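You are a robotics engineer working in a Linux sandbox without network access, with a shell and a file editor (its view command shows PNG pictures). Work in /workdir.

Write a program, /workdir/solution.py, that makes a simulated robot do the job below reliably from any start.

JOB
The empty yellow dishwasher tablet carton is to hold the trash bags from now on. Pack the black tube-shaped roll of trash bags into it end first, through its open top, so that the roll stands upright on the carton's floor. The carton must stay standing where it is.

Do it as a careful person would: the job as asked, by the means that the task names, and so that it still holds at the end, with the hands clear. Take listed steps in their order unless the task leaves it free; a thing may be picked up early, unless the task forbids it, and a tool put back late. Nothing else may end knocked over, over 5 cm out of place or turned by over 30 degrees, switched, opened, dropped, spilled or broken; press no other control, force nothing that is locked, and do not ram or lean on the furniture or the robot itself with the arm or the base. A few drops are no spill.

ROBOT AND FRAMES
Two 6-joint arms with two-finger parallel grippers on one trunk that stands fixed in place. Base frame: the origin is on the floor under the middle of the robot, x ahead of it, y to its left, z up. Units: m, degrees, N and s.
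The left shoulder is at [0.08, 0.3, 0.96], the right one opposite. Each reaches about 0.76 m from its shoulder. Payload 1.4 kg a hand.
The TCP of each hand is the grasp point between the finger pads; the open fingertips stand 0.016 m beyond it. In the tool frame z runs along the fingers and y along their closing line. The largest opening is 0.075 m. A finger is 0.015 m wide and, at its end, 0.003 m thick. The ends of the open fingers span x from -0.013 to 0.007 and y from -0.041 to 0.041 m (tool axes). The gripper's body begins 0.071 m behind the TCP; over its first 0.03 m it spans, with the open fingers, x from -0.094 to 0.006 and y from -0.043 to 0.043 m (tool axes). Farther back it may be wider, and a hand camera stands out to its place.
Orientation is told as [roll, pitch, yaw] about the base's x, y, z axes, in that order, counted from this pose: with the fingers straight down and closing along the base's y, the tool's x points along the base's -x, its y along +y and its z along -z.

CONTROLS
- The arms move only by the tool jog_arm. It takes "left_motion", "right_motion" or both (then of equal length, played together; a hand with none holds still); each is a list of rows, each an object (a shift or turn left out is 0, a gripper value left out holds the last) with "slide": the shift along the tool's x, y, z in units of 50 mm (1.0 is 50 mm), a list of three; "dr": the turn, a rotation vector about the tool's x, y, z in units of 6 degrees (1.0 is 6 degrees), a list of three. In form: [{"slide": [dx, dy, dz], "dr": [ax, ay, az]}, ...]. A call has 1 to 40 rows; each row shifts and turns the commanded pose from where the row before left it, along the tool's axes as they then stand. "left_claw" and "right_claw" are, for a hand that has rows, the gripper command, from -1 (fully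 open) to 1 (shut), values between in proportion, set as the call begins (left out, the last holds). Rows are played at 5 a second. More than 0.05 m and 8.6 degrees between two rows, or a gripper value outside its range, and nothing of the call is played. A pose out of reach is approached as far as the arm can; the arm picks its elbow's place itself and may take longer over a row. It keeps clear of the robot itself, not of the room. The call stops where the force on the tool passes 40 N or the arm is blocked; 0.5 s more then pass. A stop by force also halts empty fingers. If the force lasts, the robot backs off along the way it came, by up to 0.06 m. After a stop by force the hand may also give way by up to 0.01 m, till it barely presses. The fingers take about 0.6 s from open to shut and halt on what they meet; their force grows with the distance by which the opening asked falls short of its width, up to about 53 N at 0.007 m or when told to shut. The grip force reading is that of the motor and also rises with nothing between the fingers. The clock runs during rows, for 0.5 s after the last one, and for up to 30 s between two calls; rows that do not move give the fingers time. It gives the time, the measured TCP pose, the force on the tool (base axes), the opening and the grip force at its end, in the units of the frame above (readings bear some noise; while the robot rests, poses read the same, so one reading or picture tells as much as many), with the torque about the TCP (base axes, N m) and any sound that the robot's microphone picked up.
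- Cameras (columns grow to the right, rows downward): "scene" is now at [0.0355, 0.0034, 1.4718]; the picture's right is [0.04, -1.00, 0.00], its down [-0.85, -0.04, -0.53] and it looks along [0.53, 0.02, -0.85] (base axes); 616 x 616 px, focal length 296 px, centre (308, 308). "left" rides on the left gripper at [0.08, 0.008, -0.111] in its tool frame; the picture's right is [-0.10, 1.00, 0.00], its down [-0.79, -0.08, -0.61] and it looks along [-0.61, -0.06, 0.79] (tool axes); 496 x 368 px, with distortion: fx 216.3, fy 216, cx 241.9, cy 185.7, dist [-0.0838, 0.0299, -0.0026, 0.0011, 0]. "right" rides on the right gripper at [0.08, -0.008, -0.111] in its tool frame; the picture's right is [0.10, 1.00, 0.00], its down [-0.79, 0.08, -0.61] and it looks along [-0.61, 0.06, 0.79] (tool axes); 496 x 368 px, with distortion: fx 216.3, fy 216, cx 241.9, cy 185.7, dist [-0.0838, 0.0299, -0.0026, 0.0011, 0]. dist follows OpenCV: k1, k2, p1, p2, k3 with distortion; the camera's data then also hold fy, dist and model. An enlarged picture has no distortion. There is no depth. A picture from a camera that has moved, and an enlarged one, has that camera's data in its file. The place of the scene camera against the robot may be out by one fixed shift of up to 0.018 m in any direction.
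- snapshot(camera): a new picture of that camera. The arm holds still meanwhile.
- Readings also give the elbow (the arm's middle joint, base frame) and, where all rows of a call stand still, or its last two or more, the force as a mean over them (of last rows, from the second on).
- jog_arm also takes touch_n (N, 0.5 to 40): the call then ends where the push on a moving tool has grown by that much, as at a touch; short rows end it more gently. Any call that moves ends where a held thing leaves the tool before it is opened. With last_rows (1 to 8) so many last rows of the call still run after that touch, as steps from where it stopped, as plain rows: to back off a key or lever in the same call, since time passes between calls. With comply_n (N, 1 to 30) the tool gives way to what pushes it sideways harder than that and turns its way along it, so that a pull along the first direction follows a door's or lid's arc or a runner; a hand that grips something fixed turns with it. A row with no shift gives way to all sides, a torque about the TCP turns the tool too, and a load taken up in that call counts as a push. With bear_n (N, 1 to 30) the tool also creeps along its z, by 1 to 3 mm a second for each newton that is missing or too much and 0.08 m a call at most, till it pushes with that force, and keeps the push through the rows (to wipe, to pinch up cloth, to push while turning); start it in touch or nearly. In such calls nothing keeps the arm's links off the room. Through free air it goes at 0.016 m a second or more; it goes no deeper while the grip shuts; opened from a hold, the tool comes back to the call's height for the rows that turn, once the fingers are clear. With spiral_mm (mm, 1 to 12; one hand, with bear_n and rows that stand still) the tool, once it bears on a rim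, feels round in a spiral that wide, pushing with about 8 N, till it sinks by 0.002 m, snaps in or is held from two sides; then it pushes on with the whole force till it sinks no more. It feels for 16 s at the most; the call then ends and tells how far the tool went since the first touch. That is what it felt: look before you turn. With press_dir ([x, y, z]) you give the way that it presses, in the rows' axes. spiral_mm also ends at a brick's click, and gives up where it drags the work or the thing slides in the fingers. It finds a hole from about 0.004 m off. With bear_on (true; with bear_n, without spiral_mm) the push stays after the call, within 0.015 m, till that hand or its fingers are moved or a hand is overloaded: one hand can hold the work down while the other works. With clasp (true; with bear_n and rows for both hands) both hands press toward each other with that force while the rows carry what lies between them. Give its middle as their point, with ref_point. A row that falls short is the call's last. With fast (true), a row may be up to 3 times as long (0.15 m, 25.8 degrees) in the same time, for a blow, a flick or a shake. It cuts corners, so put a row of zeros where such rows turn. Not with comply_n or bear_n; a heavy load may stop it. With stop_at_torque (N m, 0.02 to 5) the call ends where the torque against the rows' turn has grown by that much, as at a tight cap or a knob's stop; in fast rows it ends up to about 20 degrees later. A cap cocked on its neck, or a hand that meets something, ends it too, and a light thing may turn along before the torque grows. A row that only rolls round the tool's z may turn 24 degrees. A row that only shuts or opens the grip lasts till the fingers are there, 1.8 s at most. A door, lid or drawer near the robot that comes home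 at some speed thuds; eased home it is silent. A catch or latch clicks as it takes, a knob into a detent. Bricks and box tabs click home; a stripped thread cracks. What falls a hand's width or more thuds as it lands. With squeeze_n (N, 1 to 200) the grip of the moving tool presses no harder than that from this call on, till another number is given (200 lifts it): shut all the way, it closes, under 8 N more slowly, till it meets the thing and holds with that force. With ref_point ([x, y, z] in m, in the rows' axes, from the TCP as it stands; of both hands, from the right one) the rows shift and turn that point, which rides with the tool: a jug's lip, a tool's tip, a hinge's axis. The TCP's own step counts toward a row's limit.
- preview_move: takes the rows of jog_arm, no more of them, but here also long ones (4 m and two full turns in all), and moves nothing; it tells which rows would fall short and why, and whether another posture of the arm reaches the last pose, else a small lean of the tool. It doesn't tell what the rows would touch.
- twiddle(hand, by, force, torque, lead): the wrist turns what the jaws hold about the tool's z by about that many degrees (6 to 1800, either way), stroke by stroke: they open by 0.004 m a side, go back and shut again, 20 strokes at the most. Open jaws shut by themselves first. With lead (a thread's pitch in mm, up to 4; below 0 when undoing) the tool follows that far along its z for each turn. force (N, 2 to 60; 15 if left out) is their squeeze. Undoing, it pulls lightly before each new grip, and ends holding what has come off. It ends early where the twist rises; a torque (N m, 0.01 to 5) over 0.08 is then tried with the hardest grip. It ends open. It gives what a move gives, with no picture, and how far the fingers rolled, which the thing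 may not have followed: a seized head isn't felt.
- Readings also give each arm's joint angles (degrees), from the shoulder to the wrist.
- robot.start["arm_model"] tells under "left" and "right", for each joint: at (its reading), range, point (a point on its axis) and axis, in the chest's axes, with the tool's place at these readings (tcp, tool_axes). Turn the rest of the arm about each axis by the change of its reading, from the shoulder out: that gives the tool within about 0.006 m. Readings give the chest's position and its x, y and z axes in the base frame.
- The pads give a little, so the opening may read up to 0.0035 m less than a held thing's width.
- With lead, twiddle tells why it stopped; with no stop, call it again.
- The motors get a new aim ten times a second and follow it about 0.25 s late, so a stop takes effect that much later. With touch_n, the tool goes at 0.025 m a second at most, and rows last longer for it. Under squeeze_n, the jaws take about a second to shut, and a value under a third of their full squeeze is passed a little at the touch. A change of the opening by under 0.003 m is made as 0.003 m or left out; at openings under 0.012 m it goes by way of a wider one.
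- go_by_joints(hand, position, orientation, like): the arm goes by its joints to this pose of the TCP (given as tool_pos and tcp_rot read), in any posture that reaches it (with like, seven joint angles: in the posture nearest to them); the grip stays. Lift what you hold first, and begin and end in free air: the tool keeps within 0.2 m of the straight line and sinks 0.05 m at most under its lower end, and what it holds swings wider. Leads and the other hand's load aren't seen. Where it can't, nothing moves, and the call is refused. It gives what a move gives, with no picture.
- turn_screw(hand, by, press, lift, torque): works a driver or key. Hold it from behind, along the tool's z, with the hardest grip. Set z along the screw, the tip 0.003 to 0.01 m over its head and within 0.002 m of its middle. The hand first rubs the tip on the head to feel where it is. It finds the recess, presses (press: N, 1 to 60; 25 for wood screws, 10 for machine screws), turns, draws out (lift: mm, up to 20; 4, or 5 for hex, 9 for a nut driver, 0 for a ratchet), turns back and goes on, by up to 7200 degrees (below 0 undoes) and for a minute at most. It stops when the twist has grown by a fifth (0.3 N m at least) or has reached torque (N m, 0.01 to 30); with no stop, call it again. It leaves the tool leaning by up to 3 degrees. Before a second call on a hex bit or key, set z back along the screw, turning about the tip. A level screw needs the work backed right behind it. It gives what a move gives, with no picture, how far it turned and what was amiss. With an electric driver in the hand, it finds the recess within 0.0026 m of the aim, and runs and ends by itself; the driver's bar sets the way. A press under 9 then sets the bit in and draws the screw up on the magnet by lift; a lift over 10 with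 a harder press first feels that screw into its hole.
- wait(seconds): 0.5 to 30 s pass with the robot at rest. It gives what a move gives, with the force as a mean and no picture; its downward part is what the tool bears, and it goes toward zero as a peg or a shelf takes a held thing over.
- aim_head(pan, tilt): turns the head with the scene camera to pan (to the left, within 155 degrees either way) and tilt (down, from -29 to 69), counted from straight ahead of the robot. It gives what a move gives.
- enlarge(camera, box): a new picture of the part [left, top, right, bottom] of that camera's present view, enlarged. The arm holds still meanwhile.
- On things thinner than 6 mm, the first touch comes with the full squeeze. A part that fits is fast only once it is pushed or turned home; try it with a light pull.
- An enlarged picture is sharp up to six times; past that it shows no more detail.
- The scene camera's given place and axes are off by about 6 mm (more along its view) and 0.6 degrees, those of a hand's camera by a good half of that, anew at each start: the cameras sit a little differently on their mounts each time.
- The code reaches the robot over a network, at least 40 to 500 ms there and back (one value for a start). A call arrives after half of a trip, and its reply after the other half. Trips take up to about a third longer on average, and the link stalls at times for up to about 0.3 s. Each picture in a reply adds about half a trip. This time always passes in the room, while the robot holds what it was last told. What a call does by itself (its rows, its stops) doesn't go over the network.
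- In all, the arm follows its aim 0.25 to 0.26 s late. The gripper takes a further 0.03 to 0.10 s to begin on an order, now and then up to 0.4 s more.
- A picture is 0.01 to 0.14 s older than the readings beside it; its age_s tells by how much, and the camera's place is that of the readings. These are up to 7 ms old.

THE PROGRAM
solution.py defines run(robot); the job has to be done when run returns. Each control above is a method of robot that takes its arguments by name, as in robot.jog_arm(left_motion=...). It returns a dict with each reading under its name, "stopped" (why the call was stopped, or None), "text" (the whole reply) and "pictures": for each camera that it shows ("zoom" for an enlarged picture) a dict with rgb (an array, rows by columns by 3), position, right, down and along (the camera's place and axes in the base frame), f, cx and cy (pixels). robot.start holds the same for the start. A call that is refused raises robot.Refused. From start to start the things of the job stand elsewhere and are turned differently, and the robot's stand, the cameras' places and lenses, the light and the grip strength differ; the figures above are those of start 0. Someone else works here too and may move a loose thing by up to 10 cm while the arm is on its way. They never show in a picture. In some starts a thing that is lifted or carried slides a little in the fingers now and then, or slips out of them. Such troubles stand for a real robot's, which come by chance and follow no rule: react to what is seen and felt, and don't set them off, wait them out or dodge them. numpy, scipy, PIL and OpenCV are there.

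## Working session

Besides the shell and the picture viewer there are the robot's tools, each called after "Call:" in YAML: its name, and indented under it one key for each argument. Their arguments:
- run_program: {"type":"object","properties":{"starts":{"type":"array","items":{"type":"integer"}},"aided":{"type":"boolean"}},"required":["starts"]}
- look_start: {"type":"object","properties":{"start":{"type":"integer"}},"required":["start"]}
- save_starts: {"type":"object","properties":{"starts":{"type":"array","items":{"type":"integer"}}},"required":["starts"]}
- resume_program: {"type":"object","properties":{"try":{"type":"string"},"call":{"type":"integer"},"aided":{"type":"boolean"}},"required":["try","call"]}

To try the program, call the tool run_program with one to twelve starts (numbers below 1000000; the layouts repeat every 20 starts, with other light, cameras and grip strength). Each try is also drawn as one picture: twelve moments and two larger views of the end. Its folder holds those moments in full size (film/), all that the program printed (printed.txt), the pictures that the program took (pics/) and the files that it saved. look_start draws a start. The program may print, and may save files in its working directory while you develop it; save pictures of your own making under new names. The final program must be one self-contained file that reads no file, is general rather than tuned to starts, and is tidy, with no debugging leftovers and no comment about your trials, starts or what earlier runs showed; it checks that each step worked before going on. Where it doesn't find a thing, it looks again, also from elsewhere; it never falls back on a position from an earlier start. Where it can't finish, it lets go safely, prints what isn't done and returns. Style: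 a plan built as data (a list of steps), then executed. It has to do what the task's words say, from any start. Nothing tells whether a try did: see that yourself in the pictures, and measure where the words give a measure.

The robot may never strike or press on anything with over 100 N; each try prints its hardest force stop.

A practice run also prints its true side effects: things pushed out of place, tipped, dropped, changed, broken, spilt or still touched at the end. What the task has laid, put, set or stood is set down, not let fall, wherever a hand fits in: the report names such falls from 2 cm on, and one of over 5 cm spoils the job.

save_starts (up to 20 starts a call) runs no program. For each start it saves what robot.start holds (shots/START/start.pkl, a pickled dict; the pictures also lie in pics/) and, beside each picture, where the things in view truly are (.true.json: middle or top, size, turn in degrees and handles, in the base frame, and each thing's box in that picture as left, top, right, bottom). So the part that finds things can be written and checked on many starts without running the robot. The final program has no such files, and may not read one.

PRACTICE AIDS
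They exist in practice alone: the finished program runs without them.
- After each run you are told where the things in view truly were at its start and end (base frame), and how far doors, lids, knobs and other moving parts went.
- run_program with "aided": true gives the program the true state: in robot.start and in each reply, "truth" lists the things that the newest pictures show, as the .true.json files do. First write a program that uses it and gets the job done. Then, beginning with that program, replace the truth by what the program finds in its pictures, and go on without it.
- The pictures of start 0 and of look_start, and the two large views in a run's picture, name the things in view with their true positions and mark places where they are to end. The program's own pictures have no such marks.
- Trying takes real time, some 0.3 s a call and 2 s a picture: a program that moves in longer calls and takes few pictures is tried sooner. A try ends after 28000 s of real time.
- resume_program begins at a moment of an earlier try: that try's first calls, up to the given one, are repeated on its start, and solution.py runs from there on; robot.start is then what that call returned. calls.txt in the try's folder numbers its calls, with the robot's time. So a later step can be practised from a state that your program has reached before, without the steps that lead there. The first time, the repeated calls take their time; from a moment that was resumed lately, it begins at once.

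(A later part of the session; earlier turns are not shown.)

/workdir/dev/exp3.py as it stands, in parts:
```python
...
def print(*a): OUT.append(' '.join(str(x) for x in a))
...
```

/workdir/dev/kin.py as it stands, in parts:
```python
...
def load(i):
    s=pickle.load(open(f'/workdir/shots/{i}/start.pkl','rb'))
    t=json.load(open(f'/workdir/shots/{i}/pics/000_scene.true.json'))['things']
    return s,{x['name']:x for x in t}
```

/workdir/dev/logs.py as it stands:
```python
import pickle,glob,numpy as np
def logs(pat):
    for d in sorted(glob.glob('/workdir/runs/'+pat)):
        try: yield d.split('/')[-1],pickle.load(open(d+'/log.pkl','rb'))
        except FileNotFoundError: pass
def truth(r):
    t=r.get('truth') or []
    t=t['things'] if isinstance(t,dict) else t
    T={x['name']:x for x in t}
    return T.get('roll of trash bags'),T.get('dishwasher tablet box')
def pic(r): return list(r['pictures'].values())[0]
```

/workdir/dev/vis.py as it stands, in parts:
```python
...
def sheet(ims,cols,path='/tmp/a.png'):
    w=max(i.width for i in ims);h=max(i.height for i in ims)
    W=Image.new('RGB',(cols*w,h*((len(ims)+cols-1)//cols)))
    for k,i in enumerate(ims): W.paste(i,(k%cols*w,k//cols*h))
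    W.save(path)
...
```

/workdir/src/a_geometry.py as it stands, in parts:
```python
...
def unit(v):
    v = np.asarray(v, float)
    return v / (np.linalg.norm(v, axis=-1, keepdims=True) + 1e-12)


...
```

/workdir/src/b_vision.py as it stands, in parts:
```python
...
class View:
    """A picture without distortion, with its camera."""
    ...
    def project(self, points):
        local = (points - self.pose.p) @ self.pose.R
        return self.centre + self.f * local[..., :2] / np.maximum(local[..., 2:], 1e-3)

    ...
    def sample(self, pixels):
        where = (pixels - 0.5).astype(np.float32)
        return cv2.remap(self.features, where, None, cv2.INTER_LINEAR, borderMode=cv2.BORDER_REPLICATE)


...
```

```bash
cd /workdir && cat dev/fing1.py dev/t_hand.py dev/t_roll.py dev/view_ik.py dev/cal_carton.py; cat runs/005_start46/out.txt | head -50; ls runs/005_start46 runs/005_start46/film
```

```text
from vis import *
import pickle
n,L=next(logs('005_start67'));D=dict(L);p=undist(pic(D['pre_left']));v=View(p);H=tool_of(D['pre']);cam=H.inverse()@v.pose
def bp(u,k,val):
    d=cam.R@np.r_[(np.array(u)-v.centre)/v.f,1];return cam.p+d*(val-cam.p[k])/d[k]
Ls=[bp(u,0,.007) for u in((208,317),(175,362),(50,478))]+[bp(u,1,-.0375) for u in((219,337),(221,480))]
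Rs=[bp(u,0,.007) for u in((427,298),(459,339),(565,422))]+[bp(u,1,.0375) for u in((418,318),(438,480))]
print(np.array(Ls)*1000,np.array(Rs)*1000,sep='\n')
V=(np.array(Ls)*[1,-1,1]+np.array(Rs))/2
V[3:]=[[-.002,.0375,.014],[-.04,.0375,-.03]]
def model(eye,V):
    cs=[]
    for s in(1,-1):
        W=V*[1,s,1]
        for a,b,n,o in((0,1,8,s*Y),(1,2,12,s*Y),(3,4,14,-s*Y)): cs.append((np.linspace(W[a],W[b],n+2)[1:-1],o,DARK))
        cs.append((np.linspace([.007,s*.0383,W[0,2]],[.007,s*.0397,W[0,2]],3),Z,DARK))
    return Outline.of(cs,eye)
data=[]
for n,L in logs('00[45]*'):
    D=dict(L);p=undist(pic(D['pre_left']));data.append([n,p,View(p),tool_of(D['pre'])])
for i in range(20):
    s=pickle.load(open(f'../shots/{i}/start.pkl','rb'))
    for h in('left','right'):
        p=undist(s['pictures'][h]);data.append([f'{i}{h}',p,View(p),tool_of(s,h)])
sig=np.array([.004,.004,.004,.05,.05,.05]);O=np.zeros(3)
V0=V.copy()
for d in data: d.append(search(d[2],partial(model,V=V),d[3],np.array([.01,.01,.01,0,0,0]),O,1500)[0])
for it in range(5):
    E=[]
    for d in data:
        m=partial(model,V=V);d[4],e=refine(d[2],m,d[4],d[3],sig,O);e=find_edges(d[2],m,d[4],.004 if it<2 else .0015)
        eye=d[4].inverse().apply(d[2].pose.p);o=m(eye);idx=[np.argmin(np.linalg.norm(o.points-q,axis=1)) for q in e.points]
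        J=np.stack([(model(eye,V+1e-5*np.eye(15)[k].reshape(5,3)).points-o.points)[idx]/1e-5 for k in range(15)],-1);E.append((e,J))
    w=np.array([[.3,5,.3],[.3,5,5],[.3,5,5],[10,.3,10],[20,.3,20]]).ravel()
    def res(x):
        out=[]
        for i,((e,J),d) in enumerate(zip(E,data)):
            P=d[4].shifted(x[15+3*i:][:3]*1e-3)
            m=((e.view.project(P.apply(e.points+J@x[:15]*1e-3))-e.pixels)*e.normals).sum(1)/(.001 if it<2 else .0003)
            out+=[e.weights*np.sign(m)*np.sqrt(np.log1p(m*m)),(P.p-d[3].p)/.003]
        return np.concatenate(out+[(x[:15]+(V-V0).ravel()*1000)/w])
    r=least_squares(res,np.zeros(15+3*len(data)),max_nfev=8);V=V+r.x[:15].reshape(5,3)*1e-3
    for i,d in enumerate(data): d[4]=d[4].shifted(r.x[15+3*i:][:3]*1e-3)
print(V*1000)
ims=[];S=[]
for d in data:
    P,e=refine(d[2],m,d[4],d[3],sig,O);S.append(np.r_[d[3].R.T@(P.p-d[3].p)*1000,100*e.support(P),1000*np.median(np.abs(e.misses(P)))])
    if d[0][:2]=='00':print(d[0],S[-1])
    ims.append(draw(d[1],d[2],m,P,e).crop((0,270,640,480)).resize((480,158)))
S=np.array(S);print(S.mean(0),S.std(0),S[:,3].min())
sheet(ims[8:17],3)
from vis import *
MID=np.array([0,0,.095]);TOP=np.array([0,0,.18])
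ims=[]
for n,L in logs('00[45]*'):
    D=dict(L);line=f'{n:13s}'
    for k,mv in (('pre','pre'),('in','in'),('shut','shut'),('over','over')):
        p=pic(D[k+'_leftz']) if k+'_leftz' in D else undist(pic(D[k+'_left']))
        v=View(p);a,b=truth(D[(k if k!='over' else 'd0')+'_scene']);G=Pose(np.array(a['centre'])-MID,np.eye(3));H=tool_of(D[mv])
        if k in('shut','over'): G=H@inh
        m=partial(roll_outline,low=.07)
        P,sc=search(v,m,G,np.array([.025,.025,.025,6,6,0]),TOP);P,e=refine(v,m,P,G,np.array([.03,.03,.03,5,5,.1]),TOP)
        inh=H.inverse()@P
        top=inh.apply([0,0,.19])*1000;ax=inh.axis
        line+=f" | {top} dip={np.degrees(-ax[2]):4.1f} tw={np.degrees(ax[1]):4.1f} {sc:.2f} {e.support(P):.2f}"
        if n in('005_start151','005_start46','005_start24','005_start109','005_start67') and k!='shut': ims.append(draw(p,v,m,P,e,330))
    print(line,truth(D['landed_scene'])[0]['foot_top_z'][0])
sheet(ims[0::3]+ims[1::3]+ims[2::3],5)
from vis import *
from functools import partial
RIM=np.array([0,0,.12]);MID=np.array([0,0,.095])
csig=np.array([.03,.03,.015,.7,.7,10])
ims=[];ims2=[]
for n,L in logs('00[45]*'):
    D=dict(L);p=pic(D['zbox']);v=View(p);a,b=truth(D['first_scene']);T=true_carton(b)
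    C,sc=search(v,carton_outline,T,np.array([.025,.025,.02,1,1,4]),RIM);C,e=refine(v,carton_outline,C,T,csig,RIM)
    fix=T@C.inverse()
    p=pic(D['zroll']);v=View(p);G=Pose(np.array(a['centre'])-MID,np.eye(3))
    P,sc=search(v,roll_outline,G,np.array([.025,.025,.02,1,1,0]),MID);P,e=refine(v,roll_outline,P,G,np.array([.03,.03,.03,1,1,.1]),MID)
    line=f"{n:13s} stand {((fix@P).apply(MID)-a['centre'])*1000} sc={sc:.2f} sup={e.support(P):.2f} |"
    ims.append(draw(p,v,roll_outline,P,e,280))
    for k in (0,1,2):
        p=pic(D[f'zheld{k}']);v=View(p);a,b=truth(D[f'd{k}_scene']);G=Pose(np.array(a['centre'])-MID,np.eye(3))
        m=partial(roll_outline,high=.11)
        P,sc=search(v,m,G,np.array([.025,.025,.02,6,6,0]),MID);P,e=refine(v,m,P,G,np.array([.03,.03,.03,5,5,.1]),MID)
        line+=f" {((fix@P).apply(MID)-a['centre'])*1000} {(fix@P).tilt:.1f}/{a['tilt']} {e.support(P):.2f}"
        if k==1: ims2.append(draw(p,v,m,P,e,280))
    print(line)
sheet(ims+ims2,6)
from kin import *
np.set_printoptions(precision=0,suppress=True,linewidth=150)
s,t=load(2)
A=Arm(s['arm_model']['right'],np.array(s['chest position']))
def dirv(az): return np.array([np.cos(np.radians(az)),np.sin(np.radians(az)),0])
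for cx,cy in [(.38,-.13),(.447,-.18),(.553,-.06),(.54,.057),(.43,0.),(.35,-.25),(.6,-.2),(.6,.15),(.35,.1)]:
    out=[]
    for psi in (55,70,80):
        for D in (.28,):
            R=tool(psi-17,8,-90);cam=np.array([cx,cy,1.14])-D*dirv(psi)
            p=cam-R@[.08,-.008,-.111]
            q,e=A.ik(p,R,[0,-10,0,120,-20,90,-90])
            out.append(f"{psi}:{q[A.idx]} e={e:.3f}")
    print(cx,cy,*out)
from vis import *
import time
data=[]
RIM=np.array([0,0,.12])
for n,L in logs('00[45]*'):
    D=dict(L);p=pic(D['zbox']);v=View(p);T=true_carton(truth(D['first_scene'])[1])
    t=time.time()
    pose,sc=search(v,carton_outline,T,np.array([.025,.025,.02,1,1,4]),RIM)
    data.append([n,p,v,T,pose])
S=dict(SHAPE);keys=[k for k in S if k!='h1']
sig=np.array([.03,.03,.015,.7,.7,10])
for it in range(5):
    model=lambda eye:carton_outline(eye,S)
    E=[]
    for d in data:
        d[4],e=refine(d[2],model,d[4],d[3],sig,RIM)
        e=find_edges(d[2],model,d[4],.004 if it<2 else .002)
        eye=d[4].inverse().apply(d[2].pose.p);o=model(eye)
        idx=[np.argmin(np.linalg.norm(o.points-q,axis=1)) for q in e.points]
        J=np.stack([(carton_outline(eye,{**S,k:S[k]+1e-5}).points-o.points)[idx]/1e-5 if len(carton_outline(eye,{**S,k:S[k]+1e-5}).points)==len(o.points) else 0*e.points for k in keys],-1)
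        E.append((e,J))
    def res(x):
        out=[]
        for i,((e,J),d) in enumerate(zip(E,data)):
            st=x[len(keys)+6*i:][:6];R=turn(st[3:])@d[4].R;P=Pose(d[4].apply(RIM)+st[:3]*1e-3-R@RIM,R)
            m=((e.view.project(P.apply(e.points+J@x[:len(keys)]*1e-3))-e.pixels)*e.normals).sum(1)/(.001 if it<2 else .0004)
            out+=[e.weights*np.sign(m)*np.sqrt(np.log1p(m*m)),np.r_[P.apply(RIM)-d[3].apply(RIM),rotvec_of(P.R@d[3].R.T)]/sig]
        return np.concatenate(out+[x[:len(keys)]/10])
    r=least_squares(res,np.zeros(len(keys)+6*len(data)),max_nfev=10)
    for k,x in zip(keys,r.x): S[k]+=x*1e-3
    print({k:round(float(v)*1000,1) for k,v in S.items()})
ims=[]
for d in data:
    pose,e=refine(d[2],model,d[4],d[3],sig,RIM)
    print(d[0],(pose.apply(RIM)-d[3].apply(RIM))*1000,rotvec_of(pose.R@d[3].R.T),round(e.support(pose),2),round(np.median(np.abs(e.misses(pose)))*1000,2))
    ims.append(draw(d[1],d[2],model,pose,e,400))
sheet(ims,4)
   truth start roll [0.508, 0.3, 1.005] tilt 0 yaw -47.0 [0.91, 1.1] | box [0.539, 0.057, 0.997] 80.0 0
   truth first roll [0.508, 0.3, 1.005] tilt 0 yaw -47.0 [0.91, 1.1] | box [0.539, 0.057, 0.997] 80.0 0
up: t=3.1 at=[0.2901 0.3013 1.0043] up,side,fwd=[-0.8 -0.5  1.4] rot=[-0.   0.8  0.1] Fz=-2.2 gap=0.075 gf=0.0 stop=None
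ready: t=6.9 at=[0.3291 0.3012 1.1212] up,side,fwd=[ 1.2  1.2 -0.9] rot=[-0.2  0.3  0.4] Fz=2.8 gap=0.075 gf=0.0 stop=None
   truth ready roll [0.508, 0.3, 1.005] tilt 0 yaw -47.0 [0.91, 1.1] | box [0.539, 0.057, 0.997] 80.0 0
az 0.0 0.0 0.1136433538425926
pre: t=8.5 at=[0.4215 0.3002 1.0851] up,side,fwd=[-3.7  1.4 -2.4] rot=[0.2 0.3 0.4] Fz=-0.2 gap=0.075 gf=0.1 stop=None
   truth pre roll [0.508, 0.3, 1.005] tilt 0 yaw -47.0 [0.91, 1.1] | box [0.539, 0.057, 0.997] 80.0 0
in: t=11.0 at=[0.5069 0.2998 1.0883] up,side,fwd=[-5.4  1.2 -3.5] rot=[0.2 0.8 0.2] Fz=-1.1 gap=0.075 gf=0.1 stop=None
   truth in roll [0.508, 0.3, 1.005] tilt 0 yaw -47.0 [0.91, 1.1] | box [0.539, 0.057, 0.997] 80.0 0
shut: t=13.2 at=[0.5078 0.3003 1.0899] up,side,fwd=[-3.8  1.7 -2.6] rot=[0.1 0.3 0.2] Fz=-0.6 gap=0.0521 gf=55.8 stop=None
   truth shut roll [0.508, 0.3, 1.005] tilt 0 yaw -47.0 [0.91, 1.1] | box [0.539, 0.057, 0.997] 80.0 0
lift: t=16.8 at=[0.512  0.2985 1.3043] up,side,fwd=[-24.4  -0.1   1.7] rot=[ 0.1  4.3 -0. ] Fz=-6.2 gap=0.051 gf=55.8 stop=None
   truth lift roll [0.512, 0.293, 1.216] tilt 4 yaw -46.0 [1.119, 1.314] | box [0.539, 0.057, 0.997] 80.0 0
over: t=20.4 at=[0.5413 0.0662 1.3004] up,side,fwd=[-28.9   5.1   1.1] rot=[-0.4  4.7 -0.2] Fz=-7.3 gap=0.051 gf=55.3 stop=None
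   truth d0 roll [0.537, 0.061, 1.21] tilt 4 yaw -73.0 [1.113, 1.307] | box [0.539, 0.057, 0.997] 80.0 0
      along -1 across 3 tcp-roll [ 4.3  5.2 90.4]
down: t=21.8 at=[0.548  0.0605 1.2749] up,side,fwd=[-39.1   1.6   8.5] rot=[-0.1  6.4 -0.3] Fz=2.2 gap=0.0508 gf=55.5 stop=None
   truth d1 roll [0.542, 0.055, 1.177] tilt 4 yaw -73.0 [1.08, 1.274] | box [0.539, 0.057, 0.997] 80.0 0
      along -6 across -3 tcp-roll [ 6.   5.5 97.9]
down: t=22.9 at=[0.5442 0.0652 1.2869] up,side,fwd=[-40.1  -0.6   8. ] rot=[-0.   6.6 -0.2] Fz=-5.1 gap=0.0508 gf=54.9 stop=None
   truth d2 roll [0.54, 0.057, 1.189] tilt 4 yaw -73.0 [1.092, 1.286] | box [0.539, 0.057, 0.997] 80.0 0
      along -4 across -1 tcp-roll [ 4.2  8.2 97.9]
down: t=24.3 at=[0.5431 0.0693 1.2622] up,side,fwd=[-35.9  -1.1   7. ] rot=[-0.   6.1 -0.2] Fz=3.3 gap=0.0508 gf=55.0 stop=None
   truth d3 roll [0.54, 0.061, 1.164] tilt 4 yaw -73.0 [1.067, 1.261] | box [0.539, 0.057, 0.997] 80.0 0
      along 0 across 0 tcp-roll [ 3.1  8.3 98.2]
down: t=26.4 at=[0.5405 0.07   1.2088] up,side,fwd=[-35.3  -1.9   4.6] rot=[ 0.   6.  -0.1] Fz=-0.1 gap=0.0508 gf=55.1 stop=None
   truth d4 roll [0.537, 0.063, 1.111] tilt 4 yaw -73.0 [1.013, 1.208] | box [0.539, 0.057, 0.997] 80.0 0
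      along 1 across 3 tcp-roll [ 3.5  7.  97.8]
down: t=28.3 at=[0.5403 0.0697 1.1604] up,side,fwd=[-32.7  -2.    1.2] rot=[ 0.   5.7 -0.1] Fz=-1.9 gap=0.0508 gf=54.3 stop=None
   truth d5 roll [0.536, 0.064, 1.063] tilt 4 yaw -73.0 [0.965, 1.16] | box [0.539, 0.057, 0.997] 80.0 0
      along 2 across 4 tcp-roll [ 4.3  5.7 97.4]
down: t=29.8 at=[0.5421 0.0695 1.1389] up,side,fwd=[-21.2  -0.6  -2.1] rot=[-0.1  4.6 -0.1] Fz=0.3 gap=0.0508 gf=54.8 stop=None
   truth d6 roll [0.539, 0.063, 1.042] tilt 4 yaw -73.0 [0.944, 1.139] | box [0.539, 0.057, 0.997] 80.0 0
      along 2 across 1 tcp-roll [ 3.1  6.5 96.9]
down: t=31.1 at=[0.5436 0.068  1.114 ] up,side,fwd=[-22.1  -0.1  -1.5] rot=[-0.3  4.6 -0.1] Fz=0.1 gap=0.0508 gf=54.7 stop=None
   truth d7 roll [0.539, 0.063, 1.017] tilt 4 yaw -73.0 [0.92, 1.114] | box [0.539, 0.057, 0.997] 80.0 0
      along 2 across 1 tcp-roll [ 4.6  5.  97. ]
down: t=32.1 at=[0.5426 0.0684 1.1083] up,side,fwd=[-21.8  -0.2  -2.6] rot=[-0.1  4.7 -0.1] Fz=0.4 gap=0.0508 gf=54.9 stop=None
   truth d8 roll [0.538, 0.063, 1.011] tilt 4 yaw -73.0 [0.914, 1.108] | box [0.539, 0.057, 0.997] 80.0 0
      along 1 across 2 tcp-roll [ 4.6  5.4 97.3]
down: t=33.0 at=[0.5427 0.068  1.1063] up,side,fwd=[-17.7  -0.5  -2.6] rot=[-0.1  3.8 -0.1] Fz=-1.0 gap=0.0508 gf=54.9 stop=None
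   truth landed roll [0.539, 0.062, 1.009] tilt 4 yaw -73.0 [0.912, 1.107] | box [0.539, 0.057, 0.997] 80.0 0
open: t=34.8 at=[0.544  0.0664 1.1193] up,side,fwd=[-4.7 -1.4 -0.8] rot=[-0.1  0.7  0. ] Fz=0.0 gap=0.0748 gf=0.0 stop=None
   truth open roll [0.537, 0.055, 1.008] tilt 0 yaw -73.0 [0.913, 1.103] | box [0.539, 0.057, 0.997] 80.0 0
out: t=36.6 at=[0.4394 0.1209 1.1572] up,side,fwd=[ 2.6 -0.3  1.5] rot=[-0.3 -0.9  0.2] Fz=2.7 gap=0.0748 gf=0.1 stop=None
   truth out roll [0.537, 0.055, 1.008] tilt 0 yaw -73.0 [0.913, 1.103] | box [0.539, 0.057, 0.997] 80.0 0runs/005_start46:
calls.txt
film
film.png
log.pkl
out.txt
pics
printed.txt
solution.py

runs/005_start46/film:
00_0s.png
01_7s.png
02_9s.png
03_11s.png
04_17s.png
05_22s.png
06_24s.png
07_28s.png
08_31s.png
09_32s.png
10_35s.png
11_37s.png
```

View /workdir/start0/pics/000_scene.png

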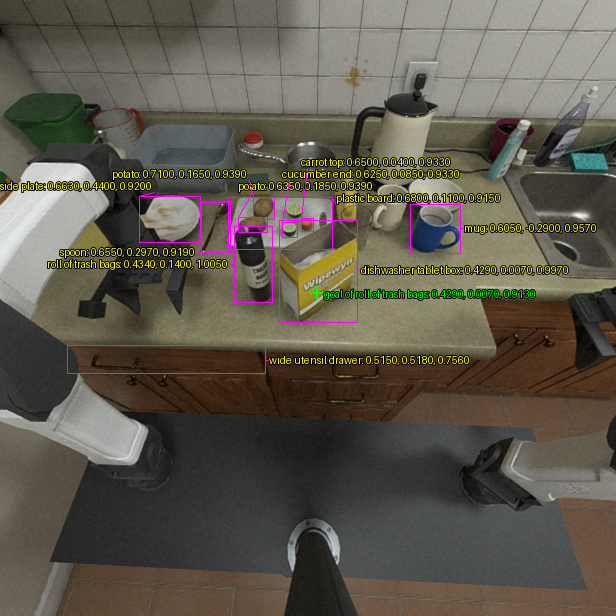

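View /workdir/runs/005_start46/film.png

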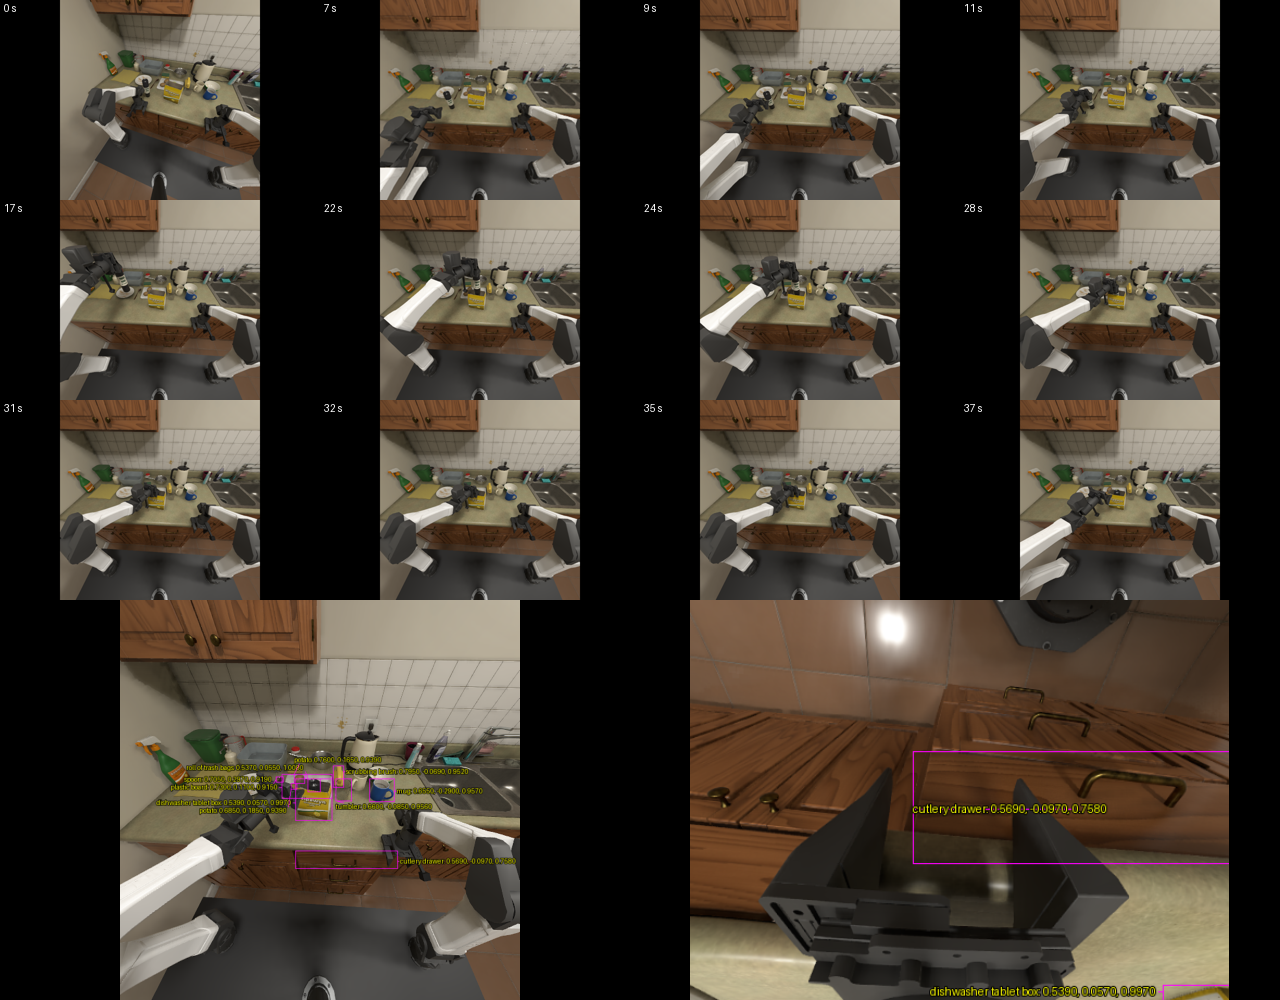

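```bash
cd /workdir/dev && python -c "
from kin import *
import json
for i in range(20):
    s,t=load(i)
    a=t['roll of trash bags'];b=t['dishwasher tablet box']
    print(i,a['centre'][:2],b['centre'][:2],b['yaw'],'dist',round(np.hypot(*(np.array(a['centre'])-b['centre'])[:2]),3),s['chest position'],s['head pan, tilt'])
s,t=load(0)
print(s.keys());print(json.dumps(s['arm_model']['left']));print({k:v for k,v in s['pictures']['left'].items() if k!='rgb'})
"; nproc; free -g
```

```text
0 [0.434, 0.14] [0.429, 0.007] 129.0 dist 0.133 [0.0002, 0.0001, 0.96] [2.4, 57.9]
1 [0.47, 0.281] [0.44, -0.057] 124.0 dist 0.339 [-0.0, 0.0002, 0.9601] [16.3, 52.9]
2 [0.485, 0.121] [0.422, -0.085] -47.0 dist 0.215 [-0.0, 0.0, 0.9601] [-1.4, 53.2]
3 [0.447, 0.099] [0.553, -0.061] 9.0 dist 0.192 [0.0, -0.0, 0.9599] [11.2, 47.8]
4 [0.46, 0.25] [0.506, -0.098] -10.0 dist 0.351 [0.0001, 0.0002, 0.9601] [1.2, 54.0]
5 [0.563, 0.018] [0.476, -0.06] -90.0 dist 0.117 [0.0001, 0.0001, 0.9601] [9.9, 38.6]
6 [0.508, 0.3] [0.539, 0.057] 80.0 dist 0.245 [-0.0, 0.0002, 0.9601] [11.3, 41.7]
7 [0.454, 0.072] [0.422, -0.141] -127.0 dist 0.215 [0.0001, 0.0, 0.9601] [5.6, 54.5]
8 [0.491, 0.071] [0.507, -0.065] -177.0 dist 0.137 [0.0001, -0.0003, 0.9599] [5.5, 43.6]
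9 [0.538, 0.203] [0.414, -0.074] -114.0 dist 0.303 [-0.0001, 0.0, 0.9601] [2.4, 55.6]
10 [0.533, 0.205] [0.471, -0.096] -79.0 dist 0.307 [-0.0, -0.0, 0.9599] [4.6, 42.8]
11 [0.573, 0.059] [0.417, -0.126] -73.0 dist 0.242 [0.0, 0.0, 0.96] [-8.8, 56.3]
12 [0.431, 0.132] [0.452, -0.055] -167.0 dist 0.188 [0.0002, -0.0, 0.9601] [5.3, 60.2]
13 [0.551, 0.244] [0.46, -0.025] -130.0 dist 0.284 [0.0, -0.0001, 0.9599] [12.0, 47.6]
14 [0.581, 0.064] [0.447, -0.179] -81.0 dist 0.277 [-0.0, 0.0, 0.9599] [-9.2, 42.1]
15 [0.518, 0.194] [0.505, -0.074] 120.0 dist 0.268 [-0.0, 0.0, 0.9601] [-2.5, 47.6]
16 [0.561, 0.098] [0.472, -0.06] 19.0 dist 0.181 [0.0002, 0.0, 0.9601] [0.2, 48.1]
17 [0.558, 0.214] [0.519, -0.053] 161.0 dist 0.27 [-0.0, -0.0002, 0.9599] [0.6, 40.4]
18 [0.416, 0.123] [0.382, -0.132] 68.0 dist 0.257 [0.0001, -0.0001, 0.9601] [6.0, 50.2]
19 [0.565, 0.215] [0.414, -0.098] 42.0 dist 0.348 [0.0, -0.0003, 0.9599] [8.8, 49.6]
dict_keys(['stopped', 'text', 'time_s', 'left_tool_pos', 'left_tcp_rot', 'left_force', 'left_torque', 'left_finger_gap', 'left_grip_force', 'left_joint angles', 'left_elbow', 'right_tool_pos', 'right_tcp_rot', 'right_force', 'right_torque', 'right_finger_gap', 'right_grip_force', 'right_joint angles', 'right_elbow', 'chest position', 'chest axes', 'head pan, tilt', 'pictures', 'arm_model'])
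{"at": [-0.33, 4.71, 0.0, 87.36, 86.98, 89.6, -0.31], "range": [[-148.0, 173.0], [-88.0, 118.0], [0.0, 0.0], [2.0, 175.0], [-88.0, 88.0], [2.0, 178.0], [-118.0, 118.0]], "point": [[0.06, 0.3, -0.0409], [0.08, 0.3001, 0.0], [0.08, 0.3001, 0.0], [0.1017, 0.3002, 0.2631], [0.3487, 0.3016, 0.3143], [0.3894, 0.3019, 0.2409], [0.3505, 0.3014, 0.205]], "axis": [[0.0, 0.0, -1.0], [-0.0057, 1.0, 0.0], [0.0, 0.0, 0.0], [-0.0057, 1.0, 0.0], [-0.0057, 1.0, 0.0], [0.9998, 0.0057, 0.0167], [-0.0167, 0.0069, 0.9998]], "slides": [false, false, false, false, false, false, false], "tcp": [0.3087, 0.3005, 0.0733], "tool_axes": [[-0.9999, -0.0003, -0.0167], [-0.0002, 1.0, -0.0069], [0.0167, -0.0069, -0.9998]]}
{'position': array([0.2263, 0.3093, 1.1419]), 'right': array([ 0.0973,  0.9952, -0.0058]), 'down': array([ 0.7768, -0.0723,  0.6257]), 'along': array([ 0.6223, -0.0654, -0.78  ]), 'f': 216.3, 'cx': 241.9, 'cy': 185.7, 'fy': 216.0, 'dist': array([-0.0838,  0.0299, -0.0026,  0.0011,  0.    ]), 'model': 'radial', 'age_s': 0.029}
2
               total        used        free      shared  buff/cache   available
Mem:               3           0           3           0           0           3
Swap:              0           0           0
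```

```bash
cd /workdir/dev && cat > t_stat.py <<'EOF'
from vis import *
import kin
ims=[]
for n,L in logs('00[45]*'):
    D=dict(L);p=pic(D['first_scene']);v=View(p);a,b=truth(D['first_scene'])
    c=np.array(a['centre']);e=unit((v.pose.p-c)*[1,1,0])
    pts=c+.0256*e+np.array([-.08,-.06,0,.05,.075])[:,None]*Z
    s=v.sample(v.project(pts)[None])[0]
    g=np.stack(np.meshgrid(np.arange(.4,.65,.01),np.arange(-.3,.4,.01),[.91]),-1).reshape(1,-1,3)
    med=np.median(v.sample(v.project(g))[0,:,:3].mean(-1))
    print(n,np.exp(med)-20,((s[:,:3].mean(-1)-med)*10))
    m=(v.features[...,3]*255).astype(np.uint8)
    ims.append(Image.fromarray(np.vstack([p['rgb'][170:400,100:520],np.dstack([m]*3)[170:400,100:520]])))
sheet(ims[:8],4)
EOF
python t_stat.py
```

```text
004_start0 100.21196 [-8.5 -9.1  2.4 -8.3 -8.1]
004_start1 136.61717 [-9.1  3.3  2.7 -8.7 -4.2]
004_start3 119.530396 [-8.  -2.5  2.8 -8.4 -7.3]
004_start5 124.231735 [-0.2 -0.1 -0.4 -9.1 -8.5]
005_start109 128.96732 [-9.9 -9.6  1.8 -8.6 -8.3]
005_start130 119.8746 [-9.1 -8.7  2.7 -9.2 -8.3]
005_start151 125.6741 [-9.2 -8.8 -9.4 -8.4 -8.5]
005_start174 112.36987 [-9.3 -8.6 -9.6 -8.7 -8.5]
005_start24 123.574905 [-8.6 -9.6 -6.9 -9.8 -9.3]
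005_start46 115.33266 [-10.  -10.1   2.3  -9.7  -8.8]
005_start67 109.99097 [-7.6 -7.9 -7.7 -8.4 -7.5]
005_start88 126.786865 [-9.4 -9.2 -3.  -9.  -8.4]
```

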